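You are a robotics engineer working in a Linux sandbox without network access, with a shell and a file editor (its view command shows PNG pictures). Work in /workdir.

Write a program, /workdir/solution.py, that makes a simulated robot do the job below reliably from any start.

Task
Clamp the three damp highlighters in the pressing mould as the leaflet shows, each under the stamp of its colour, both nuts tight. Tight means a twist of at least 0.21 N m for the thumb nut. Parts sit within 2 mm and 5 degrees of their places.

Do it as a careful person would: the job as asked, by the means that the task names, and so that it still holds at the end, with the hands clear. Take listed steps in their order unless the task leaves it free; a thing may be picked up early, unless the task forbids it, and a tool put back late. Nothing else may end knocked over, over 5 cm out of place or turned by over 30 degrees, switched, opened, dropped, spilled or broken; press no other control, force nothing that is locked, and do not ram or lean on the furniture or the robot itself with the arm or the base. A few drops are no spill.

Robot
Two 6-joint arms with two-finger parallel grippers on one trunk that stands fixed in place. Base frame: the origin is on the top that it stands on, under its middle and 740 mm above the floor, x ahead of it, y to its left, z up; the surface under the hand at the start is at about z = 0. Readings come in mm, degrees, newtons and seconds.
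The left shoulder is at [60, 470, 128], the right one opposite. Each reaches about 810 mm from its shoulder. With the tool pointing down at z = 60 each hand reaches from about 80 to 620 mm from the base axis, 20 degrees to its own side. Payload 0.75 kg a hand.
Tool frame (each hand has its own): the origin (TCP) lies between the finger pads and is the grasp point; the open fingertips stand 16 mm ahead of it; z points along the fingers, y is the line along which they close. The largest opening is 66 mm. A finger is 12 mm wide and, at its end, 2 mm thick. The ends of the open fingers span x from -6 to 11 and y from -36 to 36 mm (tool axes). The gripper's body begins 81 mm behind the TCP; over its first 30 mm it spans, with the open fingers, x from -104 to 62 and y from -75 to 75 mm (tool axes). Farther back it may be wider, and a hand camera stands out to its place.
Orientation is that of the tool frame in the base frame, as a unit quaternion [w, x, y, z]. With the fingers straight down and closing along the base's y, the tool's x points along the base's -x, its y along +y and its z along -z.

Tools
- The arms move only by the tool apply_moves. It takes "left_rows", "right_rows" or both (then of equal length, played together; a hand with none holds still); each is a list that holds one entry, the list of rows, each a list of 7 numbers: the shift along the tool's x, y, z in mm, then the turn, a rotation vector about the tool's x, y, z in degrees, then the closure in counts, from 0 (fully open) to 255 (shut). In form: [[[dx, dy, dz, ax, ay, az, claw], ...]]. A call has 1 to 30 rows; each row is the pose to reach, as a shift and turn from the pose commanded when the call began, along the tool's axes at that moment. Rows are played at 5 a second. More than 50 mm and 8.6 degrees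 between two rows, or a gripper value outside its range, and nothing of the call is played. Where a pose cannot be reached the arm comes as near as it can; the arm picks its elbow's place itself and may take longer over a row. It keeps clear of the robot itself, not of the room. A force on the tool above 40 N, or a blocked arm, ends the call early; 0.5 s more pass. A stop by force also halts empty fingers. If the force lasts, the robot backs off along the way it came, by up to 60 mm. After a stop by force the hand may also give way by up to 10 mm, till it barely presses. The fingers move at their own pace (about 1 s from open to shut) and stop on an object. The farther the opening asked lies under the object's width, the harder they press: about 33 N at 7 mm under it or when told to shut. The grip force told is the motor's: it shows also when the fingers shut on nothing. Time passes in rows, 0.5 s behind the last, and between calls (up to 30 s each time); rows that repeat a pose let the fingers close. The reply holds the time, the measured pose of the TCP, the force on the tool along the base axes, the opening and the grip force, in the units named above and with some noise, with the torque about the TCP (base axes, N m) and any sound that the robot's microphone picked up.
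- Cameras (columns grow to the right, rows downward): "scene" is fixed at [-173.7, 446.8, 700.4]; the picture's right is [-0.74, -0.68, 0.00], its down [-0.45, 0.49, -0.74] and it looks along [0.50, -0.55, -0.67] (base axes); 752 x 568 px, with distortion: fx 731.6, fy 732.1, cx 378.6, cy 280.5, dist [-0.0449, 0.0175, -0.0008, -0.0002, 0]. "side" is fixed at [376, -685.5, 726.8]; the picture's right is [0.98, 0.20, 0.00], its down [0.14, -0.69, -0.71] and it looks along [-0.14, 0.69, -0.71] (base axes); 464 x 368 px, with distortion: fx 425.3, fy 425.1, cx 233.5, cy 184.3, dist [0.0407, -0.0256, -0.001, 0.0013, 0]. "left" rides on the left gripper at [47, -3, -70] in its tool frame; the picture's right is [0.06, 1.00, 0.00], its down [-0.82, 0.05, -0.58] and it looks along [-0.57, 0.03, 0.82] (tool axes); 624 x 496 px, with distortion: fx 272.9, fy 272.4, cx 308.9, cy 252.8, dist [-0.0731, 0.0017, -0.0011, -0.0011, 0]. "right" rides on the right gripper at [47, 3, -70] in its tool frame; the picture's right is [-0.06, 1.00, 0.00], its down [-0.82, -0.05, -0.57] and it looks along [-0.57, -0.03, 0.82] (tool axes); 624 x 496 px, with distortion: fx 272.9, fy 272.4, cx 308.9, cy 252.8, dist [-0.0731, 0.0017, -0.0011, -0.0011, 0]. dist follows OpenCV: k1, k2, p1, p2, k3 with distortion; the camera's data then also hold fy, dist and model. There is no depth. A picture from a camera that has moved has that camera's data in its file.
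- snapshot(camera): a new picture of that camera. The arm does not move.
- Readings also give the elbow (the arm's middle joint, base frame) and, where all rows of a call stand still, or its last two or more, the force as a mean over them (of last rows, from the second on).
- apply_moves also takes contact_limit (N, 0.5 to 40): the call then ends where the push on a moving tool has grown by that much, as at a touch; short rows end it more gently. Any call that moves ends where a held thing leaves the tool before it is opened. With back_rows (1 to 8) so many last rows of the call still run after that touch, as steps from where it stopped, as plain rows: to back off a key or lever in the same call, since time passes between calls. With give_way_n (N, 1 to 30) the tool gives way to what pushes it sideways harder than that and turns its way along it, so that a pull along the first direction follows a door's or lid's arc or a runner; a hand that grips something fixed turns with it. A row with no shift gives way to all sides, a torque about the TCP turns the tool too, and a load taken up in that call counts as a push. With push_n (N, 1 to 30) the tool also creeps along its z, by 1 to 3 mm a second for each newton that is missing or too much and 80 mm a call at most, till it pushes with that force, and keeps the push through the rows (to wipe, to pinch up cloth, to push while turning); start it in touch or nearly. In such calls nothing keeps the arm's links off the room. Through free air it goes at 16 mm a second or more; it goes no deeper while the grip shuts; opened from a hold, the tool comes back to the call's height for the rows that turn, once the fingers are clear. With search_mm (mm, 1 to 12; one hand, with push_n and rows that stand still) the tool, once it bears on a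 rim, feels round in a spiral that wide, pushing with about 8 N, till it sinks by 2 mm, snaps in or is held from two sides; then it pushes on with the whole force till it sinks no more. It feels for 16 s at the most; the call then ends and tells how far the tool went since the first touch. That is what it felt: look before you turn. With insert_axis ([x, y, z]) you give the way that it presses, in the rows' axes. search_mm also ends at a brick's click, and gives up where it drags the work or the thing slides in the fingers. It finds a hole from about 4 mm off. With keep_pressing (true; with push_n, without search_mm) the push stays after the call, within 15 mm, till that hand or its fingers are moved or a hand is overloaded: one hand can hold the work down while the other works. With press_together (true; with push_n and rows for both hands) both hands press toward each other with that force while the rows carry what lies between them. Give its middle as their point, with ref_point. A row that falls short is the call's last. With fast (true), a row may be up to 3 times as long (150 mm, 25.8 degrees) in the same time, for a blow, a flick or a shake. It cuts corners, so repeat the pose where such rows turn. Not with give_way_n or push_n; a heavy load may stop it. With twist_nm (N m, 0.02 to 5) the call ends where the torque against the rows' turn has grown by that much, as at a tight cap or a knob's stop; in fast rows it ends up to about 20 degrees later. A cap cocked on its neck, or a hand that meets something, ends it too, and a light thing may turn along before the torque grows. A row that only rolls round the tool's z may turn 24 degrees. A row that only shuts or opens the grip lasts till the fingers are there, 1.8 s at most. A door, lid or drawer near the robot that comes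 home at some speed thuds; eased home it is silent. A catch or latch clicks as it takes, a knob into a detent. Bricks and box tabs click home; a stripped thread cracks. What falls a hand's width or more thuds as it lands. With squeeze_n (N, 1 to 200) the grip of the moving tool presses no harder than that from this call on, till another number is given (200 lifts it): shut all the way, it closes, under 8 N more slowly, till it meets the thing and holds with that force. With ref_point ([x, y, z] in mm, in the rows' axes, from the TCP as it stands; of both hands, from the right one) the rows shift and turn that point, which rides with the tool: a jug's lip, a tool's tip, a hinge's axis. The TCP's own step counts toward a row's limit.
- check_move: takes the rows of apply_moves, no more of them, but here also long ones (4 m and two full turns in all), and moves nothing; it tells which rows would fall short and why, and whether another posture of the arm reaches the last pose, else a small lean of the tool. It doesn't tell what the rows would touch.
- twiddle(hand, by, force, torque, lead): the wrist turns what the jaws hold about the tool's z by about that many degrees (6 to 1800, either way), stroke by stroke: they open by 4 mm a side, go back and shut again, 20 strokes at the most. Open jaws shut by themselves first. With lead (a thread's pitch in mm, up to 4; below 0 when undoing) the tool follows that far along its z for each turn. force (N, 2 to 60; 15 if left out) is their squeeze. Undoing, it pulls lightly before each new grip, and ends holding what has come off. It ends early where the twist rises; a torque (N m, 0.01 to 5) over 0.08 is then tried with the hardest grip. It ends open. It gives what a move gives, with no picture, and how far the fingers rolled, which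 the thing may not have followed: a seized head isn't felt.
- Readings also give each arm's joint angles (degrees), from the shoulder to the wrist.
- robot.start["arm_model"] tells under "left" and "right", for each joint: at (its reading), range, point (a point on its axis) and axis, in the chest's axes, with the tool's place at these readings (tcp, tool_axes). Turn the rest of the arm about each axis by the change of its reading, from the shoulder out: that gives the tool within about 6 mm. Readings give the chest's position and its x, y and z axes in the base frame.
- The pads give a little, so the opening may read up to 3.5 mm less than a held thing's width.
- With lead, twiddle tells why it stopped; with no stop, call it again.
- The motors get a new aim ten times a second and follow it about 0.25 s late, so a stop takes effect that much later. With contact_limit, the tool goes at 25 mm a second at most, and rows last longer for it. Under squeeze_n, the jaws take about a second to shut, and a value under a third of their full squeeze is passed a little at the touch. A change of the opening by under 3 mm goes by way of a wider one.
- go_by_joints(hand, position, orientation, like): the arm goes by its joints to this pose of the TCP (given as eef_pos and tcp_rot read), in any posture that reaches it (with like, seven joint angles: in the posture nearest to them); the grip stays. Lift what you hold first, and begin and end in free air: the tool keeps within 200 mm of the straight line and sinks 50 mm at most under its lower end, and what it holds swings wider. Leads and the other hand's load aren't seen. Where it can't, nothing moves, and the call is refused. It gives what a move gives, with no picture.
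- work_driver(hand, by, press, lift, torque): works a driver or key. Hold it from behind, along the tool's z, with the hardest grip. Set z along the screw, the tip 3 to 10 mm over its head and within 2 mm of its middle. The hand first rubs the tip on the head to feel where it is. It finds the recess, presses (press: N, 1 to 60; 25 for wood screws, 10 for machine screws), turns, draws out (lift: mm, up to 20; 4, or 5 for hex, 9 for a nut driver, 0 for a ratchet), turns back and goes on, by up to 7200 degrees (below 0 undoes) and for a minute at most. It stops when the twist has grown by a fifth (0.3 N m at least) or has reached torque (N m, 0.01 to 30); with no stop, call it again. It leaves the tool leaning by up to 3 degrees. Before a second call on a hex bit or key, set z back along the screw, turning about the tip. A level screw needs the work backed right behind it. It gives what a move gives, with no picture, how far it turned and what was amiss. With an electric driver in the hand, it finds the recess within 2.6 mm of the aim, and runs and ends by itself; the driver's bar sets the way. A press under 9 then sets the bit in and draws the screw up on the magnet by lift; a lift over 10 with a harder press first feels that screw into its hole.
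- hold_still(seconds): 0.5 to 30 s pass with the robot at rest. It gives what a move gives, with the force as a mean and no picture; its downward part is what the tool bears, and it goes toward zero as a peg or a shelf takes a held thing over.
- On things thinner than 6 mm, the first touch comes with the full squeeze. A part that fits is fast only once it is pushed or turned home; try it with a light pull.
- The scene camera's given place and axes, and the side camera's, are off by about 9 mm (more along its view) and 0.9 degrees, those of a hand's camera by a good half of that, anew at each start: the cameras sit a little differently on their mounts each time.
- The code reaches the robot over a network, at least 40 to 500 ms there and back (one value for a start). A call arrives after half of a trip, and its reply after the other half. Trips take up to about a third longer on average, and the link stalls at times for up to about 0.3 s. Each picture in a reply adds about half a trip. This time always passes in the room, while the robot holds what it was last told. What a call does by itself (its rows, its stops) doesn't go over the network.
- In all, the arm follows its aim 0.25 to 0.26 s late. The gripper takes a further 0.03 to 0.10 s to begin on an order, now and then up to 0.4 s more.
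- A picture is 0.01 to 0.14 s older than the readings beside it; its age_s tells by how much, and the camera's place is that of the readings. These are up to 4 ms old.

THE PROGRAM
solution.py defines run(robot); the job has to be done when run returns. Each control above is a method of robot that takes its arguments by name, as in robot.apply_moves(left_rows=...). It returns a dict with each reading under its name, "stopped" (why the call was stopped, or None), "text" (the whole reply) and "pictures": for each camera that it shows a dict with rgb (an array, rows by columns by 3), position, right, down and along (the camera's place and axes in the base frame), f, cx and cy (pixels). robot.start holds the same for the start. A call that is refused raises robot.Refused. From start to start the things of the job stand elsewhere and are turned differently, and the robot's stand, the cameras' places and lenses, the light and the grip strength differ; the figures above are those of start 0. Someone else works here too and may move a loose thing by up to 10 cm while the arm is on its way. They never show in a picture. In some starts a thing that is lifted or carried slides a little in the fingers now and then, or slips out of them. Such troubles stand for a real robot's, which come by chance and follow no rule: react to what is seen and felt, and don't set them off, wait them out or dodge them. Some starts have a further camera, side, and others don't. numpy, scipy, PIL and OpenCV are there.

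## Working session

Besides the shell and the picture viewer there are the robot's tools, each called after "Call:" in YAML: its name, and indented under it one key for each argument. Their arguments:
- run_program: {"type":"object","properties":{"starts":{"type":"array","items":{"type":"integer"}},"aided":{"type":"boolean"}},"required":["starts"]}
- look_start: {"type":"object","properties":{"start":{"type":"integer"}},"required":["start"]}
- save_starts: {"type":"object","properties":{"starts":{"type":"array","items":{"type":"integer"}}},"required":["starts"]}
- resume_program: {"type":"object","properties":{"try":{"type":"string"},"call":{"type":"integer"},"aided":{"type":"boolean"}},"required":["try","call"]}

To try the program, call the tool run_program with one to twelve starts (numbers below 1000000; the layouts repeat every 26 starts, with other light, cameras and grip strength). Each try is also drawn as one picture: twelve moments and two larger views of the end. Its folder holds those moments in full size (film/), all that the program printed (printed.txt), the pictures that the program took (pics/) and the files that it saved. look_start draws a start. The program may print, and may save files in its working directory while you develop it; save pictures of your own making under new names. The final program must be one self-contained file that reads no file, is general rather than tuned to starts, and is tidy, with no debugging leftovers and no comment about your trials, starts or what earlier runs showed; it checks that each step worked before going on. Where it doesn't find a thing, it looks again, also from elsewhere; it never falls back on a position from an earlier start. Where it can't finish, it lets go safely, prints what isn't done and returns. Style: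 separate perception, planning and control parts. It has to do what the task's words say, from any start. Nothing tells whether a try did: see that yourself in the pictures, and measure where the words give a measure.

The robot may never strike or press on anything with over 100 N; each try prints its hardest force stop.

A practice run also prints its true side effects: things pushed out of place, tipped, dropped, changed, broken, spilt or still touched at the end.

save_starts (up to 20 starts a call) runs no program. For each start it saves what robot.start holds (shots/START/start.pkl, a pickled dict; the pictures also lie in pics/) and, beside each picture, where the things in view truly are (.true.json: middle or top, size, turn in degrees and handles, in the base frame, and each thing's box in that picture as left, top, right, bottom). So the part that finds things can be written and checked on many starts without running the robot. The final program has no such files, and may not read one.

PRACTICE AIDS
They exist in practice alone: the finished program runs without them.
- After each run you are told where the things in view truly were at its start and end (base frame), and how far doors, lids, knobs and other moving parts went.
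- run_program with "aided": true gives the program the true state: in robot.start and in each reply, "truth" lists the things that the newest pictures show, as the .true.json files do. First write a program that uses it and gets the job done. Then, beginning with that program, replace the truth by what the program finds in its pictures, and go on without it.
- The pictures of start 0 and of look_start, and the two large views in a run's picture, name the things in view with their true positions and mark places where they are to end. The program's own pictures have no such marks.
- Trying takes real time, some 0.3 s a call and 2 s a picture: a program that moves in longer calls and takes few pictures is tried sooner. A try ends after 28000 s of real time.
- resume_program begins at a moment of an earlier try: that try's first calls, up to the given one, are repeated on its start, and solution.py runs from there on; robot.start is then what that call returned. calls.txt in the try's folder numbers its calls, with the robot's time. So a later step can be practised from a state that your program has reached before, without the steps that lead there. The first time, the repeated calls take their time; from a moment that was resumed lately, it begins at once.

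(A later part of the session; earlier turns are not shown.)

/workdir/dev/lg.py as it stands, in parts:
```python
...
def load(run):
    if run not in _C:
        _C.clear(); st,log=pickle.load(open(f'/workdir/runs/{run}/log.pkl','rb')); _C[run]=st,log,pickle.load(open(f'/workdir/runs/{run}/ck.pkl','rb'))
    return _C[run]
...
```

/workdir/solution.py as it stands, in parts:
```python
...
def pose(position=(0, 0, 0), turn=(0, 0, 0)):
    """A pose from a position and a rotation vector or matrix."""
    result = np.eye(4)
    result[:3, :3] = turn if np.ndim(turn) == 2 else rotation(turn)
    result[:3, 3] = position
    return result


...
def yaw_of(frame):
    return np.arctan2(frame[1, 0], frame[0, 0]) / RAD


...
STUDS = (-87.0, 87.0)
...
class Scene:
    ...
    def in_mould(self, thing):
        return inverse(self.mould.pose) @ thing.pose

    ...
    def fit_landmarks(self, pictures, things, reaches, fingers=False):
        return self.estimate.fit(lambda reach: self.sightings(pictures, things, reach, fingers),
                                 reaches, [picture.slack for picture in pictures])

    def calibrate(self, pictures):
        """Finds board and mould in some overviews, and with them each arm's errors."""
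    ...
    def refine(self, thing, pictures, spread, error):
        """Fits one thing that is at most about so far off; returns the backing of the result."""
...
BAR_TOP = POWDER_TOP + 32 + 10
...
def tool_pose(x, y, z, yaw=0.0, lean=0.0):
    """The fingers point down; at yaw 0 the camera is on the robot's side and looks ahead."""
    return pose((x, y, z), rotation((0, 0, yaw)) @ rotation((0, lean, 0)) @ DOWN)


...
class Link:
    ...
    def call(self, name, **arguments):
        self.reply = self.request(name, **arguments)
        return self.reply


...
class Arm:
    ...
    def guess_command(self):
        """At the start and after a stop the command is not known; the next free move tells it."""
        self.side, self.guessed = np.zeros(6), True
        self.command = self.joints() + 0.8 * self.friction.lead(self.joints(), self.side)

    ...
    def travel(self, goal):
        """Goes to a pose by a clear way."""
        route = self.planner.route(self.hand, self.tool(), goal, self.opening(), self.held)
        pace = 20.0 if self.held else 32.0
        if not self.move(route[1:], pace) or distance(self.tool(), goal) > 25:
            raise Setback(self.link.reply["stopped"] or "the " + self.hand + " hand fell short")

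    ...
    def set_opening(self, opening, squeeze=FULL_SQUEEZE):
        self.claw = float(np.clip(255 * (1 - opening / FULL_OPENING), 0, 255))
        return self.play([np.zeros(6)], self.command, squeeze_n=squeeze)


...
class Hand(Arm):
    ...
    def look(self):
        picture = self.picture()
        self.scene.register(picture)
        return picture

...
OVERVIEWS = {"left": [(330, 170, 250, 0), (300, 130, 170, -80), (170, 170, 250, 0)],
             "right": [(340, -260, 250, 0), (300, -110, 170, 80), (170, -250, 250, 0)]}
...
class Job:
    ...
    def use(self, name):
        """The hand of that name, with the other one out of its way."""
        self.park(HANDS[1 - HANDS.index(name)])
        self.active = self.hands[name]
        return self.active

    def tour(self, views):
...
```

```bash
cd /workdir; cat src/b_shapes.py
```

```text
# --------------------------------------------------------------------------------------
# What the things look like
# --------------------------------------------------------------------------------------


def ramp(values, zero, one):
    return np.clip((values - zero) / (one - zero), 0, 1)


def brightest(colours):
    return np.maximum(np.maximum(colours[..., 0], colours[..., 1]), colours[..., 2])


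def hue(colours):
    """Red over green and green over blue, as logarithms; the grey board has (0, 0)."""
    logs = np.log(colours + 0.04)
    return logs[..., 0] - logs[..., 1], logs[..., 1] - logs[..., 2]


def tint(angle, tolerance, faint, full):
    """A colour by its direction from grey; glare may wash it out down to faint."""
    def likeness(colours):
        red, yellow = hue(colours)
        return (ramp(np.abs(np.arctan2(yellow, red) / RAD - angle), tolerance + 5, tolerance - 3)
                * ramp(np.hypot(red, yellow), faint, full) * ramp(brightest(colours), 0.25, 0.45))
    return likeness


def greyness(colours):
    return ramp(np.hypot(*hue(colours)), 0.22, 0.12)


def whiteness(colours):
    return greyness(colours) * ramp(colours[..., 2], 1.25, 1.7)


def darkness(colours):
    return ramp(brightest(colours), 0.9, 0.5)


def gloom(colours):
    return ramp(np.log(brightest(colours) + 0.02), -0.3, -1.8)


def blueness(colours):
    return ramp(sum(hue(colours)), -0.18, -0.4) * ramp(colours[..., 2], 0.4, 0.7)


@dataclass(frozen=True, eq=False)
class Material:
    """likeness tells it from afar; contrast mixes r, g, b so that it is higher inside."""
    likeness: object
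    contrast: tuple
    profile: str = "step"
    plain: bool = False   # it has no colour to tell it by, but stands out where it lies loose

    def tells(self, loose):
        """Whether its edges count when a fit is judged."""
        return self.likeness is not None or (self.plain and loose)


GREY = Material(greyness, (-1.5, 0, 1.5))
WHITE = Material(whiteness, (0, 0, 1))
BLACK = Material(darkness, (-0.6, -0.6, -0.6))
HOLE = Material(gloom, (-1, -1, -1))
BLUE = Material(blueness, (-1.4, 0, 1.4))
TINTS = {"gold": Material(tint(68, 9, 0.38, 0.52), (1, 0, -1)),
         "rose": Material(tint(-8, 16, 0.12, 0.26), (1.2, -1.2, 0)),
         "bronze": Material(tint(39, 12, 0.17, 0.32), (1.9, -2.1, 0.2))}
LIT = Material(None, (0.4, 0.4, 0.6))
METAL = Material(None, (0.4, 0.4, 0.4), "any step")
POLISHED = Material(None, (0.4, 0.4, 0.4), "any step", True)
GROOVE = Material(None, (0.4, 0.4, 0.4), "line")


@dataclass(frozen=True)
class Area:
    """A rectangle with rounded corners in a thing's own x, y."""
    half_x: float
    half_y: float
    corner: float = 0.0
    x: float = 0.0
    y: float = 0.0

    def distance(self, points):
        """Negative inside."""
        along = np.abs(points[..., 0] - self.x) - self.half_x + self.corner
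        across = np.abs(points[..., 1] - self.y) - self.half_y + self.corner
        return (np.hypot(np.maximum(along, 0), np.maximum(across, 0))
                + np.minimum(np.maximum(along, across), 0) - self.corner)

    def outline(self, spacing):
        """Points round it and the outward directions there; corners are left out."""
        if self.corner == self.half_x == self.half_y:
            angles = np.linspace(0, 2 * np.pi, max(16, int(6.3 * self.corner / spacing)), False)
            outward = np.c_[np.cos(angles), np.sin(angles)]
            return self.corner * outward + (self.x, self.y), outward
        points, outward = [], []
        half = np.array([self.half_x, self.half_y])
        for normal in np.array([(1, 0), (0, 1), (-1, 0), (0, -1)]):
            along = normal[::-1]
            length = abs(half @ along) - self.corner - 2
            for step in np.linspace(-length, length, max(3, int(2 * length / spacing))):
                points.append(half * normal + step * along + (self.x, self.y))
                outward.append(normal)
        return np.array(points), np.array(outward, float)


def disc(radius, x=0.0):
    return Area(radius, radius, radius, x)


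@dataclass(frozen=True)
class Pierced:
    """An area with holes in it."""
    area: Area
    holes: tuple

    def distance(self, points):
        return np.max([self.area.distance(points)]
                      + [-hole.distance(points) for hole in self.holes], axis=0)


@dataclass
class Edge:
    """Points of an edge; side says on which side of the thing it shows (near, far, both)."""
    points: np.ndarray
    tangents: np.ndarray
    outward: np.ndarray
    material: Material
    side: str = "both"


def rim(area, z, material, side="both", spacing=3.0, hole=False):
    points, outward = area.outline(spacing)
    outward = np.c_[outward, np.zeros(len(points))] * (-1 if hole else 1)
    return Edge(np.c_[points, np.full(len(points), z)], np.cross(UP, outward), outward,
                material, side)


def silhouette(area, low, high, material, spacing=3.0):
    return [rim(area, high, material, "far", spacing), rim(area, low, material, "near", spacing)]


def block_edges(area, low, high, material, spacing=3.0):
    """A block's outline finds it; its top's rim, lit better than its walls, tells its place."""
    return [rim(area, high, material, "far", spacing), rim(area, high, LIT, "near", spacing),
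            rim(area, low, Material(material.likeness, None), "near", spacing)]


def straight(start, end, outward, count, material):
    start, end = np.array(start, float), np.array(end, float)
    return Edge(np.linspace(start, end, count), np.tile(unit(end - start), (count, 1)),
                np.tile(np.array(outward, float), (count, 1)), material)


@dataclass
class Patch:
    """The band between two distances from an area's outline, where a material is (or is not)."""
    area: Area
    z: float
    material: Material
    weight: float = 1.0
    band: tuple = (-1e3, -1.5)


@dataclass
class Shape:
    """A kind of thing. Its frame lies in the middle of its underside, x along its length."""
    footprint: Area
    height: float
    edges: list
    patches: list
    solids: list         # each an area between two heights, the widest first
    yaws: tuple = (0,)   # the turns in which it is searched for

    def base_points(self, spacing):
        """Points round its underside."""
        outline = self.footprint.outline(spacing)[0]
        return np.c_[outline, np.zeros(len(outline))]


BOARD_TOP = 8.0
MOULD_TOP = 16.0
POCKET_FLOOR = 13.5
STUD_TOP = 76.0
STUDS = (-87.0, 87.0)
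POCKETS = {"gold": -52.0, "rose": 0.0, "bronze": 52.0}
LEAFLET_LEAN = np.tan(27 * RAD)


def board_shape():
    area = Area(280, 140, 14)
    return Shape(area, BOARD_TOP, silhouette(area, 0, BOARD_TOP, GREY, 9.0),
                 [Patch(area, BOARD_TOP, GREY, 1, (-45, 0)), Patch(area, 0, GREY, -1, (0, 35))],
                 [], range(0, 180, 5))


def mould_shape():
    area = Area(105, 42)
    edges, patches = [rim(area, MOULD_TOP + 0.2, METAL, spacing=6.0)], []
    for colour, x in POCKETS.items():
        label = Area(21, 5, 0, x, -35)
        edges += [rim(label, MOULD_TOP + 0.4, TINTS[colour]),
                  rim(disc(22.4, x), MOULD_TOP + 0.2, GROOVE, spacing=5.0, hole=True)]
        patches += [Patch(label, MOULD_TOP, TINTS[colour], 1 / 3, (-1e3, 0)),
                    Patch(label, MOULD_TOP, TINTS[colour], -1 / 3, (4, 10))]
    solids = [(area, 0, MOULD_TOP)] + [(disc(4, x), MOULD_TOP, STUD_TOP) for x in STUDS]
    return Shape(area, STUD_TOP, edges, patches, solids, range(0, 360, 5))


def pan_shape(colour):
    area, powder, material = disc(22), disc(21.5), TINTS[colour]
    return Shape(area, 8, [rim(powder, 8, material, spacing=2.0)],
                 [Patch(powder, 8, material), Patch(powder, 8, material, -1, (3, 9))],
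                 [(area, 0, 8)])


def stamp_shape(colour):
    area, knob, material = disc(21), disc(10.65), TINTS[colour]
    edges = [rim(knob, 32, Material(material.likeness, (0.7, 0.7, 0.7), "any colour"), "far", 1.5),
             rim(knob, 10.3, material, "near", 1.5), rim(area, 9.6, POLISHED, spacing=4.0)]
    return Shape(area, 32, edges,
                 [Patch(knob, 32, material, 0.5), Patch(knob, 20, material, 0.5),
                  Patch(knob, 20, material, -1, (7, 14))],
                 [(area, 0, 10), (knob, 10, 32)])


def plate_shape():
    """Its wells are chamfered: the top of the wall that faces the camera is their clear edge."""
    area, wells = Area(99, 28), [disc(22.5, x) for x in POCKETS.values()]
    edges = [rim(area, 12, WHITE, "far", 4.0), rim(area, 12, LIT, "near", 4.0)]
    for well in wells:
        edges += [rim(well, 11.2, Material(WHITE.likeness, None), "far", hole=True),
                  rim(well, 11.2, LIT, "near", hole=True)]
    patches = [Patch(area, 12, WHITE, 0.5, (-6, -1)), Patch(area, 12, WHITE, -0.4, (5, 14))]
    for well in wells:
        patches += [Patch(well, 12, WHITE, 0.5 / 3, (1, 5)),
                    Patch(well, 12, WHITE, -0.6 / 3, (-1e3, -6))]
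    return Shape(area, 12, edges, patches, [(Pierced(area, tuple(wells)), 0, 12)], range(0, 180, 5))


def bar_shape():
    area = Area(99, 13)
    edges = block_edges(area, 0, 10, BLUE, 4.0)
    edges += [rim(disc(4.5, x), 10, BLUE, "far", hole=True) for x in STUDS]
    patches = [Patch(area, 10, BLUE), Patch(area, 5, BLUE, -0.7, (6, 14))]
    patches += [Patch(disc(8, x), 5, BLUE, -0.3, (-1e3, 0)) for x in (-112, 112)]
    return Shape(area, 10, edges, patches, [(area, 0, 10)], range(0, 180, 5))


def nut_shape():
    area, hole = disc(14.35), disc(4.27)
    edges = [rim(area, 16.6, BLACK, "far", 2.0), rim(hole, 17, HOLE, spacing=0.8),
             rim(disc(14.1), 5.2, Material(None, BLACK.contrast), "near", 3.0)]
    return Shape(area, 17, edges,
                 [Patch(area, 17, BLACK, 0.4), Patch(area, 8, BLACK, 0.3),
                  Patch(area, 8, BLACK, -0.7, (7, 14)),
                  Patch(hole, 17, HOLE, 1, (-1e3, -1)), Patch(hole, 17, HOLE, -1, (2, 8))],
                 [(area, 0, 17)])


def leaflet_shape():
    """It leans back from its front edge, which is its x axis."""
    def at(x, z):
        return x, LEAFLET_LEAN * z, z

    edges = [straight(at(-200, 2), at(200, 2), (0, -1, 0), 50, WHITE)]
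    edges += [straight(at(x, 8), at(x, 150), (x / 210, 0, 0), 20, WHITE) for x in (-210, 210)]
    patches = [Patch(Area(210, 8, 0, 0, -12), 0, WHITE, -0.5, (-1e3, 0))]
    for z in (12, 60):
        patches += [Patch(Area(210, 6, 0, 0, at(0, z)[1]), z, WHITE, 0.5, (-1e3, 0))]
        patches += [Patch(Area(15, 6, 0, x, at(0, z)[1]), z, WHITE, -0.12, (-1e3, 0))
                    for x in (-228, 228)]
    solids = [(Area(210, 100 - at(0, z)[1] / 2, 0, 0, 100 + at(0, z)[1] / 2), z, z + 14)
              for z in range(0, 265, 14)]
    return Shape(Area(210, 5), 265, edges, patches, solids, range(-120, -59, 2))


def pedestal_shape():
    return Shape(disc(16), 7, [], [], [(disc(16), 0, 7)])


def post_shape():
    return Shape(disc(52), 700, [], [], [(disc(52), 0, 45), (disc(42), 45, 100),
                                         (disc(25), 100, 700)])


def foot_shape():
    return Shape(disc(112), 130, [], [], [(disc(112), 0, 30), (disc(70), 30, 130)])


FINGERTIP = np.array([4.0, 0.0, 17.3])
FINGER_HULL = np.array([(9.4, -0.3, 16), (-1, -0.3, 16), (25, 4, -40), (25, 27, -40),
                        (27, 45, -58), (-29, 6, -70), (-29, 60, -70)])


def finger_shape(side):
    """The outer, inner and end edge of a finger in the tool's axes, with its pad at y = 0."""
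    lines = [((9.80, 0.60, 14), (15.83, 13.74, -16), (1, 0, 1), 24),
             ((-1.93, 0.01, 13), (-15.58, 3.46, -29), (0, -1, 0), 24),
             ((7.40, -0.19, 16), (1.05, -0.23, 16), (0, -1, 0), 8)]
    edges = [straight(*np.array(line[:3]) * (1, side, 1), line[3], BLACK) for line in lines]
    return Shape(Area(6, 1), 0, edges, [], [])
```

```bash
cd /workdir; cat src/d_scene.py; cat dev/hooks.py
```

```text
# --------------------------------------------------------------------------------------
# Perception: the scene
# --------------------------------------------------------------------------------------

HANDS = ("left", "right")
WORKSPACE = (20, 640, -500, 400)
FIRM = 0.01


class Scene:
    """Where the things are, and how the arms and their cameras err."""

    def __init__(self, start):
        self.eyes = {hand: Eye(start, hand) for hand in HANDS}
        self.board = Thing("board", board_shape())
        self.mould = Thing("mould base", mould_shape())
        self.leaflet = Thing("leaflet", leaflet_shape())
        self.pans = {colour: Thing(colour + " pan", pan_shape(colour)) for colour in POCKETS}
        self.plate = Thing("guide plate", plate_shape())
        self.stamps = {colour: Thing(colour + " stamp", stamp_shape(colour)) for colour in POCKETS}
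        self.bar = Thing("clamp bar", bar_shape())
        self.nuts = [Thing(name, nut_shape()) for name in ("first nut", "second nut")]
        self.parts = [*self.pans.values(), self.plate, *self.stamps.values(), self.bar, *self.nuts]
        self.fixtures = [Thing("post", post_shape(), np.eye(4))] + [
            Thing("arm's foot", foot_shape(), pose((*eye.kinematics.shoulder[:2], 0)))
            for eye in self.eyes.values()]
        self.pedestals = []
        self.board.spread = np.array([30, 30, FIRM, FIRM, FIRM, 5])
        self.mould.spread = np.array([10, 10, 0.3, 0.05, 0.05, 3])
        self.estimate = Estimate([self.board, self.mould] + [
            item for eye in self.eyes.values() for item in (eye.error, eye.mount)])

    def known(self, hand=None):
        """The things whose place is known, with what this hand holds."""
        return [thing for thing in [self.mould, self.leaflet] + self.parts
                if thing.pose is not None and thing.holder in (None, hand)]

    def in_mould(self, thing):
        return inverse(self.mould.pose) @ thing.pose

    def ground(self, points):
        """The height of the table or board under points."""
        if self.board.pose is None:
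            return np.zeros(points.shape[:-1])
        return BOARD_TOP * (self.beyond_edge(points) < 0)

    def surface(self, points, ignored):
        """The height of what lies right under points."""
        result = self.ground(points)
        for thing in self.known():
            if thing is not ignored:
                area, _, high = thing.shape.solids[0]
                inside = area.distance(transform(inverse(thing.pose), points)) < 0
                result = np.maximum(result, inside * (thing.pose[2, 3] + high))
        return result

    def sightings(self, pictures, things, reach, fingers=False):
        result = []
        for picture in pictures:
            picture.refresh()
            for thing in things + (picture.fingers if fingers and picture.opening > 60 else []):
                others = [other for other in self.known(picture.eye.hand) if other is not thing]
                result.append(sight(picture, thing, others, reach))
        return result

    def fit_landmarks(self, pictures, things, reaches, fingers=False):
        return self.estimate.fit(lambda reach: self.sightings(pictures, things, reach, fingers),
                                 reaches, [picture.slack for picture in pictures])

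    def calibrate(self, pictures):
        """Finds board and mould in some overviews, and with them each arm's errors."""
        prior = self.estimate.covariance
        self.fit_landmarks(pictures, [], (40, 25, 15, 8, 4), fingers=True)
        found = next(Plan(pictures, WORKSPACE, self.ground, 8).candidates(self.board.shape), None)
        if not found:
            return False
        self.board.pose = found[1]
        self.fit_landmarks(pictures, [self.board], (40, 25, 14, 8, 4, 3))
        self.balance(pictures)
        window = self.window(self.board.pose, 200)
        if not any(self.find(self.mould, Plan([picture], window, self.ground, 2.5))
                   for picture in pictures):
            return False
        self.mould.pose = level_pose(*self.mould.pose[:2, 3], BOARD_TOP, yaw_of(self.mould.pose))
        self.estimate.covariance = prior
        self.fit_landmarks(pictures, [self.board, self.mould], (10, 6, 4, 3, 2), fingers=True)
        return support(self.sightings(pictures, [self.mould], 2))[0] > 0.7

    def balance(self, pictures):
        """Takes the board's colour in each camera as its grey."""
        grid = np.meshgrid(np.arange(-270, 271, 10), np.arange(-130, 131, 10), [BOARD_TOP])
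        points = transform(self.board.pose, np.stack(grid, -1)[:, :, 0])
        for eye in self.eyes.values():
            own, colours = [picture for picture in pictures if picture.eye is eye], []
            for picture in own:
                pixels, shown = picture.project(points)
                shown &= ~picture.behind_fingers(points, 3.0)
                colours.append(picture.colours(pixels)[shown])
            eye.grey = eye.grey * np.median(np.vstack(colours), axis=0)

    def survey(self, pictures):
        """Searches the whole table for the things that are not known yet."""
        for things, cell in (([self.leaflet, self.plate, self.bar], 4),
                             ([*self.pans.values(), *self.stamps.values(), *self.nuts], 2)):
            plan = Plan(pictures, WORKSPACE, self.ground, cell)
            for thing in things:
                if thing.pose is None and self.find(thing, plan):
                    self.note_pedestal(thing)

    def note_pedestal(self, thing):
        if thing in self.pans.values() and thing.pose[2, 3] > BOARD_TOP + 4:
            self.pedestals.append(Thing("pedestal", pedestal_shape(),
                                        level_pose(*thing.pose[:2, 3], BOARD_TOP)))

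    def register(self, picture):
        """Corrects the arm's errors, and follows the mould, which stands loose on the board."""
        before, landmarks = self.mould.pose, [self.board, self.mould]
        self.estimate.loosen(self.mould, (0.4, 0.4, 0, 0, 0, 0.15))
        self.fit_landmarks([picture], landmarks, (8, 4, 2.5, 2))
        share, count = support(self.sightings([picture], [self.mould], 2))
        if count > 40 and share < 0.5 and self.find_mould([picture]):
            self.estimate.loosen(self.mould, (3, 3, 0, 0, 0, 1))
            self.fit_landmarks([picture], landmarks, (8, 4, 2.5, 2))
        for part in self.parts:
            if part.seated:
                part.pose = self.mould.pose @ inverse(before) @ part.pose

    def find_mould(self, pictures):
        """Searches the board for the mould's labels; without a clear find nothing changes."""
        plan = Plan(pictures, self.window(self.board.pose, 260), self.ground, 2.5)
        for _, frame in itertools.islice(plan.candidates(self.mould.shape), 2):
            before, self.mould.pose = self.mould.pose, frame
            if self.refine(self.mould, pictures, (8, 8, 0.3, 0.05, 0.05, 5), 9) > 0.7:
                return True
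            self.mould.pose = before
        return False

    @staticmethod
    def window(frame, radius):
        x, y = frame[:2, 3]
        return x - radius, x + radius, y - radius, y + radius

    def backing(self, thing, pictures):
        """How well pictures bear out a thing's pose, from 0 to 1."""
        share, count = support(self.sightings(pictures, [thing], 2))
        return share * min(count / 25, 1)

    def refine(self, thing, pictures, spread, error):
        """Fits one thing that is at most about so far off; returns the backing of the result."""
        pixels = max(error * picture.focal[0] / distance(picture.camera, thing.place(picture))
                     for picture in pictures)
        reaches = [reach for reach in (pixels, 0.7 * pixels, 0.4 * pixels) if reach > FINE]
        thing.spread = np.array(spread, float)
        Estimate([thing]).fit(lambda reach: self.sightings(pictures, [thing], reach),
                              reaches + [5, 4, 2.5, 2])
        return self.backing(thing, pictures)

    def best_fit(self, thing, pictures, guesses, error=5, best=(-1.0, None), enough=0.85):
        """Fits from (pose, spread) guesses, likeliest first; a later one must be clearly better."""
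        for thing.pose, spread in guesses:
            if best[0] > enough:
                break
            share = self.refine(thing, pictures, spread, error)
            if share > best[0] + 0.12:
                best = share, thing.pose
        thing.pose = best[1]
        return best[0]

    def beyond_edge(self, points):
        """How far outside the board's edge points lie."""
        local = (points[..., :2] - self.board.pose[:2, 3]) @ self.board.pose[:2, :2]
        return self.board.shape.footprint.distance(local)

    def on_edge(self, shape, frame):
        """Whether a shape lies across the board's edge, where it may be tipped."""
        away = self.beyond_edge(transform(frame, shape.base_points(5.0)))
        return away.min() < 1 and away.max() > -1

    def tipped(self, shape, frame):
        """The pose in which a shape rests on the board's edge and the table; its top stays put."""
        top, upright = transform(frame, (0, 0, shape.height)), rotation((0, 0, yaw_of(frame)))
        outward = unit(self.beyond_edge(top + 0.1 * np.eye(3)) - self.beyond_edge(top))
        extent, angle = (shape.base_points(2.0) @ upright.T @ outward).max(), 0.0
        for _ in range(6):
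            foot = top - outward * shape.height * np.sin(angle)
            angle = np.arcsin(BOARD_TOP / max(extent + self.beyond_edge(foot), 2.5 * BOARD_TOP))
        return pose((*foot[:2], extent * np.sin(angle)),
                    rotation(np.cross(UP, outward) * angle / RAD) @ upright)

    def ways_to_lie(self, shape, frame):
        """Guesses at how a shape rests near a pose: on something, flat or tipped."""
        (x, y, z), yaw = frame[:3, 3], yaw_of(frame)
        floor = self.ground(frame[:3, 3])
        if z > BOARD_TOP + 4:
            guesses = [(level_pose(x, y, z, yaw), (5, 5, 4, 1, 1, 4))]
        else:
            guesses = [(level_pose(x, y, floor, yaw), (5, 5, 0.6, 0.5, 0.5, 4))]
        if self.on_edge(shape, frame):
            guesses.insert(int(floor > 0), (self.tipped(shape, frame), (5, 5, 1, 2, 2, 4)))
        return guesses

    def relocate(self, thing, pictures):
        """Fits a thing that is roughly known; failing that, it starts anew from all round."""
        rough = thing.pose
        guesses = self.ways_to_lie(thing.shape, rough) + [(rough, (5, 5, 4, 10, 10, 4))]
        share = self.best_fit(thing, pictures, guesses)
        shifts = sorted(itertools.product(np.linspace(-7, 7, 5), repeat=2), key=np.linalg.norm)
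        guesses = (guess for shift in shifts
                   for guess in self.ways_to_lie(thing.shape, shifted(rough, *shift)))
        return self.best_fit(thing, pictures, guesses, 0, (share, thing.pose))

    def relocate_held(self, thing, picture, firm):
        """Fits a held part, which may have slid or swung between the pads."""
        held, pad = thing.pose, pose(FINGERTIP - (0, 0, 4))
        guesses = [(held, (1.5, 0.5, 0.4, 0.15, 0.15, 0.3) if firm else (2, 0.5, 1.0, 1.5, 3, 1.5))]
        for across, down, swing in ((0, 4, 0), (0, 10, 0), (-7, 2, 0), (7, 2, 0), (0, 0, -12),
                                    (0, 0, 12), (0, 16, 0), (0, 4, -28), (0, 4, 28)):
            guesses.append((pad @ pose((across, 0, down), (0, swing, 0)) @ inverse(pad) @ held,
                            (4, 0.5, 4, 1.5, 8, 1.5)))
        return self.best_fit(thing, [picture], guesses, enough=0.72 if firm else 0.85)

    def taken(self, thing, points, raised):
        """Where a thing cannot lie: on its twin, or on the ground where something else is."""
        result = np.zeros(points.shape[:-1], bool)
        for other in self.known() + self.fixtures:
            twin = thing in self.nuts and other in self.nuts
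            if other is not thing and (twin or not raised):
                local = (points - other.pose[:2, 3]) @ other.pose[:2, :2]
                result |= other.shape.solids[0][0].distance(local) < 5
        return result

    def find(self, thing, plan, raised=False):
        """Searches a plan for a thing; where it is not found, its place becomes unknown."""
        thing.pose, best = None, (0.0, None)
        found = plan.candidates(thing.shape, self.taken(thing, plan.grid, raised))
        for score, frame in itertools.islice(found, 6):
            if best[0] > score + 0.9:
                break
            thing.pose = frame
            top = transform(frame, [(0, 0, thing.shape.height / 2)])
            pictures = [picture for picture in plan.pictures if picture.project(top)[1][0]]
            pictures = pictures or plan.pictures
            share = self.refine(thing, pictures, (8, 8, 5, 6, 6, 5), 9)
            if 0.3 < share < 0.8 and thing in self.parts and self.on_edge(thing.shape, frame):
                share = self.relocate(thing, pictures)
            if share > 0.6 + 0.1 * raised and score + share > max(best[0], 1.1):
                best = score + share, thing.pose
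        thing.pose = best[1]
        return thing.pose is not None

    def find_near(self, thing, pictures, place):
        """Searches round a place: on the ground first, then on top of other things."""
        window, cell = self.window(place, 150), 2 if len(thing.shape.yaws) == 1 else 4
        for rise in (0, 12, 24, 45, 72):
            plan = Plan(pictures, window, lambda points: self.ground(points) + rise, cell)
            if self.find(thing, plan, rise > 0):
                return True
        return False

# ---- development hooks (not part of the final program) ----
import pickle as _pk, time as _tm, traceback as _tb
np.set_printoptions(suppress=True,precision=1,linewidth=220)
cv2.setNumThreads(1)
_D={'truth':{},'job':None,'n':0,'out':[], 'save':True}
def say(*a):
    j=_D['job']; line=f"[{_D['n']} {j.link.reply['time_s'] if j else 0:.0f}s] "+' '.join(f'{x:.2f}' if isinstance(x,(float,np.floating)) else str(x) for x in a)
    _D['out'].append(line)
    if _D.get('echo'): print(line)
class _Spy:
    def __init__(s,robot): s.r=robot; s.start=robot.start; s.Refused=robot.Refused; s.log=[]
    def __getattr__(s,name):
        def f(**kw):
            _D['n']+=1
            j=_D['job']; now=j.link.reply.get('time_s',0) if j else 0; t0=_D.setdefault('t0',now)
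            if now-t0>_D.get('tmax',1800) or len(s.log)>1600: raise RuntimeError('DEV GUARD')
            try: r=getattr(s.r,name)(**kw)
            except s.r.Refused as e:
                s.log.append((name,kw,('refused',str(e)))); say('REFUSED',name,e); raise
            c={k:v for k,v in r.items() if k!='pictures'}
            c['pictures']={k:{**p,'rgb':cv2.imencode('.png',p['rgb'])[1]} for k,p in r.get('pictures',{}).items()} if _D['save'] else {}
            s.log.append((name,kw,c))
            if r.get('truth'): _D['truth']=r['truth']
            extra=(r['text'].split('time_s')[0]+' '.join(r['text'].split('chest axes')[-1].split('\n')[1:])).strip() if name!='snapshot' else ''
            if r.get('stopped') or (extra and extra not in _D.setdefault('seen',set())) or name not in('apply_moves','snapshot'):
                say('reply',name,r.get('stopped'),'|',extra[:400]); _D.setdefault('seen',set()).add(extra)
            return r
        return f
def _wrap(cls,name,after):
    if not hasattr(cls,name): return
    old=getattr(cls,name)
    def new(self,*a,**k):
        r=old(self,*a,**k); after(self,r,*a,**k); return r
    setattr(cls,name,new)
def _p(P): return 'None' if P is None else f"{P[:3,3]} yaw {yaw_of(P):.1f} tilt {P[:2,2]/RAD}"
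def _true(t):
    nm=t.name.replace('first ','').replace('second ','')
    L=[x for x in _D['truth'] if nm in x['name'] and 'centre' in x]
    if not L or t.pose is None: return ''
    P=_D['job'].hands[t.holder].tool()@t.pose if t.holder else t.pose
    c=transform(P,(0,0,t.shape.height/2)); x=min(L,key=lambda x:np.linalg.norm(np.array(x['centre'])-c))
    return f"| est-true {c-x['centre']} ttilt {x.get('tilt')} tz {x.get('foot_top_z')}"
def _shot(t,pic,tag):
    if _D.get('draw'): _D['draw'](t,pic,tag)
def _held(t): return pose(turn=DOWN)@t.pose
def _inm(t):
    s=_D['job'].scene
    return '' if t.pose is None else f"in mould {(inverse(s.mould.pose)@t.pose)[:3,3]}"
def _tm_rel(t):
    nm=t.name.replace('first ','').replace('second ','')
    M=[x for x in _D['truth'] if 'mould base' in x['name']]; L=[x for x in _D['truth'] if nm in x['name'] and 'centre' in x]
    if not M or not L: return ''
    x=min(L,key=lambda x:np.linalg.norm(np.array(x['centre'])-M[0]['centre'])); return f"| true rel {np.array(x['centre'])-M[0]['centre']} tilt {x.get('tilt')}"
_wrap(Scene,'find',lambda s,r,t,plan,*a,**k:say('find',t.name,a,_p(t.pose),_true(t)))
_wrap(Scene,'find_mould',lambda s,r,*a,**k:say('FIND MOULD',r,_p(s.mould.pose)))
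_wrap(Scene,'relocate',lambda s,r,t,pics,*a,**k:say(' reloc',t.name,r,_p(t.pose),_true(t)))
_wrap(Scene,'relocate_held',lambda s,r,t,pic,*a,**k:say(' held',t.name,r,_p(_held(t)),'w',pic.opening,_true(t)))
_wrap(Scene,'calibrate',lambda s,r,*a:say('calib',r,_p(s.mould.pose)))
_wrap(Planner,'next_move',lambda s,r,step,*a,**k:say('choose',step.part.name,r[0],'lean',round(tilt_of(r[1]@pose(turn=DOWN))),'spot',None if r[2] is None else r[2][:2,3]))
_wrap(Hand,'held_offsets',lambda s,r,step:say(' PROBE',step.part.name,'beside',r[0],'over entry',r[1]-step.entry,'F',s.reading('contact_force')))
_wrap(NutHand,'turn_nut',lambda s,r,nut,angle:(_D.setdefault('tw',[]).append(f"{r:.0f}:{s.twist():.2f}/{s.opening():.1f}"),abs(angle)>25 and say(' turn',_D['tw'].pop(),_inm(nut),'F',s.reading('contact_force'))))
_wrap(NutHand,'stroke',lambda s,r,nut,torque:say(' STROKE',nut.name,torque,'rolled',r[0],'peak',r[1],'grip',s.reading('grip_force'),'F',s.reading('contact_force'),' '.join(_D.pop('tw',[])[-14:])))
_wrap(Job,'is_seated',lambda s,r,step,*a,**k:say(' SEATED',step.part.name,r,None if step.part.pose is None else (np.round(step.offsets(inverse(s.scene.mould.pose)@step.part.pose),2).tolist(),_inm(step.part),round(tilt_of(step.part.pose),1)),_tm_rel(step.part)))
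_wrap(Arm,'follow',lambda s,r,goals,*a,**k:_D.get('moves') and say('   move',s.hand,len(goals),goals[-1][:3,3],'err',difference(s.tool(),goals[-1]),'F',s.link.reply[s.hand+'_contact_force']))
_wrap(Arm,'nudge',lambda s,r,goal,point,sinking,*a,**k:_D.get('moves') and say('   nudge',s.hand,sinking,'err',transform(s.tool(),point)-transform(goal,point),difference(s.tool(),goal)[3:],'F',s.link.reply[s.hand+'_contact_force']))
_wrap(Arm,'settle',lambda s,r,goal,point,tol,band,*a,**k:(r[0]>tol or abs(r[1])>band) and say('  UNSETTLED',np.array(r),tol,band))
_wrap(NutHand,'gauge_nut',lambda s,r,nut:say(' GAUGE',_inm(nut),_true(nut),[(x.get('yaw'),x['foot_top_z'][0]) for x in _D['truth'] if ('nut' in x['name'] or 'bar' in x['name'] or 'mould base' in x['name']) and 'centre' in x]))
_osb=Setback.__init__
def _nsb(self,*a): _osb(self,*a); say('SETBACK',*a)
Setback.__init__=_nsb
_ow=Job.work
def _nw(self):
    try: _ow(self)
    except Exception: say(_tb.format_exc()); raise
Job.work=_nw
_oi=Job.__init__
def _ni(self,robot): _oi(self,robot); _D['job']=self
Job.__init__=_ni
def _state(j):
    s=j.scene
    return dict(n=_D['n'],active=j.active.hand,start=_D['start'],seated=[t.name for t in s.parts if t.seated],things={t.name:t.pose for t in [s.board,s.mould,s.leaflet]+s.parts},ped=[p.pose for p in s.pedestals],cov=s.estimate.covariance,
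        eyes={h:(e.error.values,e.mount.pose,e.grey) for h,e in s.eyes.items()},arms={h:(a.command,a.side,a.friction.extra_play,a.claw) for h,a in j.hands.items()})
def _restore(j,d):
    s=j.scene
    for t in [s.board,s.mould,s.leaflet]+s.parts: t.pose=d['things'][t.name]; t.seated=t.name in d.get('seated',())
    s.pedestals=[Thing('pedestal',pedestal_shape(),p) for p in d['ped']]; s.estimate.covariance=d['cov']
    for h,e in s.eyes.items(): e.error.values,e.mount.pose,e.grey=d['eyes'][h]
    for h,a in j.hands.items():
        c,a.side,l,a.claw=d['arms'][h]
        if isinstance(l,dict): a.command,a.friction.extra_play,a.guessed=c-(l[1]+l[-1])/2,(l[1]-l[-1])/2,False
        else: a.command,a.friction.extra_play,a.guessed=c,l,False
    j.active=j.hands[d.get('active','right')]
_oin=Job.install
def _nin(self,step,*a,**k):
    _D.setdefault('ck',{}).setdefault(self.steps.index(step),_pk.loads(_pk.dumps(_state(self)))); say('=== STEP',self.steps.index(step),step.part.name,'cpu',_tm.process_time())
    return _oin(self,step,*a,**k)
Job.install=_nin
_ot=Job.tighten
def _nt(self,*a,**k):
    _D.setdefault('ck',{}).setdefault(10,_pk.loads(_pk.dumps(_state(self)))); say('=== STEP 10 tighten cpu',_tm.process_time())
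    return _ot(self,*a,**k)
Job.tighten=_nt
def resumed(robot,path,k):
    d=_pk.load(open(path,'rb'))[k]; now=robot.start; robot.start=d['start']; _D['start']=d['start']; _D['n']=d['n']
    j=Job(robot); _restore(j,d); j.link.reply=now if 'left_eef_pos' in now else j.link.call('hold_still',seconds=0.5); return j
_run=run
def run(robot):
    spy=_Spy(robot); t0=_tm.process_time(); _D['moves']=True
    _D['start']={**robot.start,'pictures':{h:p for h,p in robot.start['pictures'].items() if h in HANDS}}
    try: _run(spy)
    except Exception: say(_tb.format_exc()); print(_tb.format_exc()[-400:])
    finally:
        say('cpu',_tm.process_time()-t0)
        if _D['save']:
            open('trace.txt','w').write('\n'.join(_D['out'])+'\n'); _pk.dump((robot.start,spy.log),open('log.pkl','wb')); _pk.dump(_D.get('ck'),open('ck.pkl','wb'))
```

```bash
cd /workdir; cat src/f_control.py; grep -n "class Eye" -A40 src/*.py | cut -d- -f3- | head -90
```

```text
# --------------------------------------------------------------------------------------
# Control
# --------------------------------------------------------------------------------------

FULL_OPENING = 66.0
FULL_SQUEEZE = 200


class Link:
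    """The robot and its newest readings."""

    def __init__(self, robot):
        self.robot, self.reply = robot, robot.start

    def request(self, name, **arguments):
        try:
            return getattr(self.robot, name)(**arguments)
        except self.robot.Refused as refusal:
            raise Setback("the robot refused: " + str(refusal)) from refusal

    def call(self, name, **arguments):
        self.reply = self.request(name, **arguments)
        return self.reply


class Friction:
    """By how much a joint's command has to lead it; side is the way it goes, 0 for holding."""

    def __init__(self, kinematics):
        self.kinematics, self.extra_play = kinematics, np.zeros(6)

    def lead(self, joints, side):
        tool, points, _ = self.kinematics.chain(joints)
        outward = unit(points[4, :2] - points[1, :2])
        upper, fore, hand = np.diff([*points[[1, 2, 4], :2], tool[:2, 3]], axis=0) @ outward / 300
        load = upper + 0.52 * fore + 0.45 * hand
        sag = np.array([0, -1.16 * load, -0.31 * fore - 0.23 * hand, 0, -1.2 * hand, 0])
        play = np.array([0.12, 0.63 + 0.45 * load, 0.38, 0.09, 0.17, 0.14])
        return sag + side * (play + self.extra_play)


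class Arm:
    """Brings a hand to true poses, leading each joint by as much as its friction holds it back."""

    def __init__(self, link, eye, planner):
        self.link, self.eye, self.planner = link, eye, planner
        self.hand, self.kinematics = eye.hand, eye.kinematics
        self.friction = Friction(self.kinematics)
        self.claw, self.held, self.last_picture = 0.0, None, None
        self.guess_command()

    def guess_command(self):
        """At the start and after a stop the command is not known; the next free move tells it."""
        self.side, self.guessed = np.zeros(6), True
        self.command = self.joints() + 0.8 * self.friction.lead(self.joints(), self.side)

    def reading(self, name):
        return self.link.reply[self.hand + "_" + name]

    def opening(self):
        return self.reading("gripper_width")

    def joints(self):
        reply = self.link.reply
        return self.kinematics.solve(read_pose(reply, self.hand),
                                     read_joints(reply, self.hand, self.kinematics))

    def tool_at(self, joints):
        """The true pose at these readings; the last picture corrects it nearby."""
        read = self.kinematics.forward(joints)
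        tool, picture = self.eye.error.corrected(read, joints)[0], self.last_picture
        if picture is None:
            return tool
        apart = difference(read, picture.read) / (120, 120, 120, 40, 40, 40)
        return nudged(tool, difference(picture.slack.pose, np.eye(4)) * np.exp(-apart @ apart))

    def tool(self):
        return self.tool_at(self.joints())

    def joints_for(self, goal, joints):
        """The readings, near the given ones, at which the tool truly has this pose."""
        for _ in range(2):
            read = self.kinematics.forward(joints)
            joints = self.kinematics.solve(read @ inverse(self.tool_at(joints)) @ goal, joints)
        return joints

    def picture(self):
        shot = self.link.request("snapshot", camera=self.hand)["pictures"][self.hand]
        self.last_picture = Picture(self.eye, shot, self.link.reply)
        return self.last_picture

    def play(self, rows, goal, **options):
        """Plays rows that end at the given joint command; returns whether all were played."""
        rows = [[*map(float, row), self.claw] for row in rows]
        reply = self.link.call("apply_moves", **{self.hand + "_rows": [rows]}, **options)
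        if reply["stopped"] or "short" in reply["text"]:
            self.guess_command()
            return False
        self.command = goal
        return True

    def send(self, commands):
        """Plays joint commands as rows."""
        steps = []
        for goal in commands:
            start = steps[-1] if steps else self.command
            change = difference(self.kinematics.forward(goal), self.kinematics.forward(start))
            count = 1 + int(max(np.linalg.norm(change[:3]) / 45, np.linalg.norm(change[3:]) / 8.3))
            steps += list(np.linspace(start, goal, count + 1)[1:])
        for first in range(0, len(steps), 30):
            chunk, to_tool = steps[first:first + 30], inverse(self.kinematics.forward(self.command))
            moves = [to_tool @ self.kinematics.forward(step) for step in chunk]
            if not self.play([(*move[:3, 3], *rotation_vector(move[:3, :3])) for move in moves],
                             chunk[-1]):
                return False
        return True

    def drive(self, targets, learning, resting=()):
        """Goes through joint readings, one a row. In free air it may learn how far they trail."""
        joints, commands, side, run = self.joints(), [], self.side, np.zeros(6)
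        for target in targets:
            change, joints = target - joints, target
            run = np.where(change * run < 0, 0, run) + change
            side = np.where(np.abs(run) > (0.04, 0.09, 0.12, 0.04, 0.06, 0.06), np.sign(run), side)
            side[list(resting)] = 0
            commands.append(joints + self.friction.lead(joints, side))
        if not self.send(commands + commands[-1:]):
            return False
        self.side = side
        if learning and np.linalg.norm(self.reading("contact_force")) < 14:
            self.learn(joints - self.joints(), learning)
        return True

    def learn(self, shortfall, gain):
        """Corrects the belief about the command, and about the joints' play."""
        if self.guessed and self.side.all():
            self.command, self.guessed = self.command - shortfall, False
            return
        share, friction = gain * np.clip(shortfall, -0.6, 0.6), self.friction
        self.command = self.command - share * np.where(self.side == 0, 2.0, 0.8)
        friction.extra_play = np.clip(friction.extra_play + 0.2 * share * self.side, -0.3, 0.3)

    def follow(self, goals, learning):
        """Goes through true poses, one a row."""
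        targets = [self.joints()]
        for goal in goals:
            targets.append(self.joints_for(goal, targets[-1]))
        return self.drive(targets[1:], learning)

    def line(self, start, goal, pace):
        """Poses on the straight way to a goal, at up to pace mm a row."""
        roll = abs(self.planner.twist(self.hand, goal) - self.planner.twist(self.hand, start))
        tip = np.linalg.norm(goal[:3, 2] - start[:3, 2]) / RAD
        rows = max(distance(start, goal) / pace, roll / 7, tip / 4)
        shares = np.linspace(0, 1, int(1.15 * rows) + 2)[1:]
        eased = shares - np.sin(2 * np.pi * shares) / 16
        return self.planner.between(self.hand, start, goal, eased)

    def move(self, corners, pace=22.0, learning=0.2):
        goals, start = [], self.tool()
        for corner in corners:
            if np.linalg.norm(difference(corner, start)) > 1 or corner is corners[-1]:
                goals += self.line(start, corner, pace)
                start = corner
        return self.follow(goals, learning)

    def nudge(self, goal, point, sinking, learning=0.0):
        """Brings a point of the tool to a goal close by with the wrist, which has least friction.

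        The shoulder joins in where the height is to change. The tool leans a little for it."""
        joints, tool = self.joints(), self.tool()
        jacobian = self.kinematics.jacobian(joints)[1]
        rates = np.vstack([jacobian[:3] + np.cross(jacobian[3:].T * RAD, tool[:3, :3] @ point).T,
                           jacobian[5]])
        resting, wanted = ([0, 2], [0, 1, 2, 3]) if sinking else ([0, 1, 2], [0, 1, 3])
        rates[:, resting] = 0
        change = np.r_[transform(goal, point) - transform(tool, point), difference(goal, tool)[5]]
        target = joints + np.linalg.pinv(rates[wanted]) @ change[wanted]
        return self.drive(np.linspace(joints, target, 2 + int(abs(change[2]) / 2.5))[1:],
                          learning, resting)

    def miss(self, goal, point):
        """How far a point of the tool is beside and over its goal; a wrong heading counts too."""
        tool = self.tool()
        x, y, z = transform(tool, point) - transform(goal, point)
        return np.linalg.norm([x, y, difference(goal, tool)[5]]), z

    def settle(self, goal, point, tolerance, band, learning=0.15):
        """Every move ends a little off: aims anew till a point is near enough its goal."""
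        for _ in range(10):
            beside, over = self.miss(goal, point)
            if beside < tolerance and abs(over) < band:
                break
            self.nudge(goal, point, abs(over) > 0.8 * band, learning)
        return self.miss(goal, point)

    def travel(self, goal):
        """Goes to a pose by a clear way."""
        route = self.planner.route(self.hand, self.tool(), goal, self.opening(), self.held)
        pace = 20.0 if self.held else 32.0
        if not self.move(route[1:], pace) or distance(self.tool(), goal) > 25:
            raise Setback(self.link.reply["stopped"] or "the " + self.hand + " hand fell short")

    def relax(self):
        """Stops pushing on anything and stays where it is."""
        joints, self.side = self.joints(), np.zeros(6)
        return self.send([joints + self.friction.lead(joints, self.side)])

    def wrist_roll(self):
        """How far the hand is rolled about its own z from the middle of its range."""
        return self.kinematics.roll_sense * self.joints()[5]

    def roll(self, angle, pace):
        """Turns the hand about its own z, at up to pace degrees a row."""
        angles = np.linspace(0, angle, int(abs(angle) / pace) + 2)[1:]
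        return self.play([(0, 0, 0, 0, 0, turn) for turn in angles],
                         self.command + np.eye(6)[5] * self.kinematics.roll_sense * angle)

    def set_opening(self, opening, squeeze=FULL_SQUEEZE):
        self.claw = float(np.clip(255 * (1 - opening / FULL_OPENING), 0, 255))
        return self.play([np.zeros(6)], self.command, squeeze_n=squeeze)
src/c_vision.py:56:class Eye:
    """A hand's camera with all that is estimated about it and about its arm."""

    def __init__(self, start, hand):
        shot = start["pictures"][hand]
        self.hand, self.kinematics = hand, Kinematics(start, hand)
        self.error = ArmError(self.kinematics)
        axes = np.array([shot["right"], shot["down"], shot["along"]], float).T
        camera = pose(shot["position"], rotation(rotation_vector(axes)))
        self.mount = Frame(inverse(read_pose(start, hand)) @ camera, (5, 5, 5, 2, 2, 2))
        self.grey = self.commonest_grey(shot["rgb"])

    @staticmethod
    def commonest_grey(rgb):
        colours = rgb[:len(rgb) * 2 // 5:3, ::3].reshape(-1, 3).astype(float)
        plain = colours[(np.hypot(*hue(colours)) < 0.16) & (colours.max(1) > 20)]
        return np.median(plain if len(plain) else colours, axis=0)


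def read_pose(reply, hand):
    return quaternion_pose(reply[hand + "_eef_pos"], reply[hand + "_tcp_rot"])


def read_joints(reply, hand, kinematics):
    return np.array(reply[hand + "_joint angles"], float)[kinematics.used]


class Picture:
    """A hand camera's picture with the readings that belong to it."""

    def __init__(self, eye, shot, reply):
        self.eye, self.rgb = eye, np.ascontiguousarray(shot["rgb"], np.uint8)
        self.focal = np.array([shot["f"], shot.get("fy", shot["f"])], float)
        self.centre = np.array([shot["cx"], shot["cy"]], float)
        self.distortion = np.array(shot.get("dist", np.zeros(5)), float)
        self.read = read_pose(reply, eye.hand)
        self.joints = read_joints(reply, eye.hand, eye.kinematics)
        self.opening = reply[eye.hand + "_gripper_width"]
        self.slack = Frame(np.eye(4), (0.5, 0.5, 0.5, 0.12, 0.12, 0.12))
        self.fingers = [Thing("finger", finger_shape(side), pose((0, side * self.opening / 2, 0)),
                              eye.hand) for side in (-1, 1)]
```

Call:
save_starts:
  starts: [203,221]

```text
shots/203: start.pkl, pics/000_scene.true.json, pics/000_right.true.json, pics/000_left.true.json, pics/000_side.true.json
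shots/221: start.pkl, pics/000_scene.true.json, pics/000_right.true.json, pics/000_left.true.json, pics/000_side.true.json
```

```bash
cd /workdir; tail -2 runs/023_start203/calls.txt runs/024_start221/calls.txt 2>/dev/null || (tail -n2 runs/023_start203/calls.txt; tail -n2 runs/024_start221/calls.txt); ls runs | tail -5
```

```text
578 875.5 s apply_moves
579 878.0 s apply_moves
692 938.2 s apply_moves
693 940.9 s apply_moves
024_start219
024_start220
024_start221
024_start222
024_start223
```

```bash
cd /workdir; cp solution.py dev/final_024.py; cat > dev/meas.py <<'EOF'

import pickle as _pk
np.set_printoptions(suppress=True,precision=2,linewidth=200)
def run(robot):
    robot.start=_pk.load(open(f'/workdir/shots/{START}/start.pkl','rb'))
    j=Job(robot); j.link.call('hold_still',seconds=0.5); s=j.scene
    for h in j.hands.values(): h.guess_command(); h.set_opening(66)
    pics=j.tour({'left':OVERVIEWS['left'][:2],'right':[(335,-115,223,0)]+OVERVIEWS['right'][:2]})
    print('calib',s.calibrate(pics), s.mould.pose[:3,3], yaw_of(s.mould.pose))
    for st in j.steps:
        st.part.pose=s.mould.pose@st.seat; st.part.seated=True
    for n,x in zip(s.nuts,STUDS): n.pose=s.mould.pose@pose((x,0,BAR_TOP))
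    h=j.use('right'); mx,my=s.mould.pose[:2,3]; close=[]
    for dx,yaw,order in ((-55,0,(-52,0,52)),(55,180,(52,0,-52))):
        for dy in order:
            h.travel(tool_pose(mx+dx,my+dy,115,yaw)); close.append(h.look())
    s.fit_landmarks(close,[s.board,s.mould],(4,2.5,2))
    for st in j.steps[3:8]:
        p=st.part; out=[]
        for sel in (close[:3],close[3:],close):
            p.pose=s.mould.pose@st.seat
            b=s.refine(p,sel,(3,3,0.1,0.1,0.1,2),3); d=s.in_mould(p)[:2,3]-st.seat[:2,3]
            out.append(f'{d} |{np.linalg.norm(d):.2f}| fit {b:.2f}')
        print(p.name,' near side',out[0],' far side',out[1],' both',out[2])
EOF
(cat src/*.py; echo "START=221"; cat dev/meas.py) > solution.py; python3 -c "import ast;ast.parse(open('solution.py').read())"; cat src/*.py | cmp - dev/final_024.py && echo src_matches_final
```

```text
src_matches_final
```

Call:
resume_program:
  try: "024_start221"
  call: 693

```text
start 221: the program ran to its end; ended at 984 s after 28 calls; force stops 0; side effects: none; picture: runs/026_start221/film.png
truly, at the start (base frame, mm): damp gold pan middle [380.0, 168.0, 19.0], turned 90.0 degrees; gold stamp middle [339.0, -224.0, 24.0], turned -32.0 degrees; damp rose pan middle [220.0, 168.0, 19.0], turned 90.0 degrees; rose stamp middle [140.0, -163.0, 20.0], turned -43.0 degrees; damp bronze pan middle [300.0, 168.0, 19.0], turned 90.0 degrees; bronze stamp middle [151.0, -243.0, 22.0], turned 166.0 degrees; guide plate middle [412.0, 12.0, 14.0], turned 82.0 degrees; clamp bar middle [153.0, 109.0, 10.0], turned -89.0 degrees; thumb nut middle [350.0, -352.0, 9.0], turned -15.0 degrees; thumb nut middle [431.0, -247.0, 17.0], turned -176.0 degrees; mould base middle [295.0, -10.0, 46.0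], turned -90.0 degrees; grey work board middle [300.0, -10.0, 8.0], turned -90.0 degrees; mould leaflet middle [565.0, -10.0, 133.0], turned -90.0 degrees; white wash cloth middle [255.0, -442.0, 19.0]
truly, at the end (base frame, mm): damp gold pan middle [295.0, 41.0, 25.0], turned 14.0 degrees; gold stamp middle [295.0, 42.0, 45.0], turned 71.0 degrees; damp rose pan middle [294.0, -11.0, 25.0], turned 91.0 degrees; rose stamp middle [295.0, -9.0, 45.0], turned -48.0 degrees; damp bronze pan middle [293.0, -63.0, 25.0], turned 59.0 degrees; bronze stamp middle [294.0, -63.0, 45.0], turned 158.0 degrees; guide plate middle [294.0, -10.0, 30.0], turned 89.0 degrees; clamp bar middle [294.0, -10.0, 66.0], turned -91.0 degrees; thumb nut middle [296.0, 76.0, 80.0], turned -26.0 degrees; thumb nut middle [292.0, -98.0, 80.0], turned -100.0 degrees; mould base middle [294.0, -11.0, 46.0], turned -91.0 degrees; grey work board middle [300.0, -10.0, 8.0], turned -90.0 degrees; mould leaflet middle [565.0, -10.0, 133.0], turned -90.0 degrees; white wash cloth middle [255.0, -442.0, 19.0]
calib True [292.09 -10.38   8.15] -91.69280435204621
guide plate  near side [-0.55 -0.53] |0.77| fit 0.60  far side [ 1.2  -0.03] |1.20| fit 0.28  both [ 1.02 -0.29] |1.06| fit 0.00
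gold stamp  near side [-0.69 -0.01] |0.69| fit 0.93  far side [-1.28 -0.16] |1.29| fit 0.95  both [-0.94 -0.15] |0.95| fit 0.90
rose stamp  near side [-1.71  0.32] |1.74| fit 0.93  far side [-2.04  0.2 ] |2.05| fit 0.95  both [-1.83  0.24] |1.84| fit 0.92
bronze stamp  near side [-0.08  0.77] |0.77| fit 0.91  far side [0.19 1.2 ] |1.21| fit 0.85  both [0.   0.92] |0.92| fit 0.87
clamp bar  near side [-0.2 -0.1] |0.23| fit 0.99  far side [-0.57 -0.22] |0.61| fit 1.00  both [-0.69 -0.06] |0.69| fit 1.00
```

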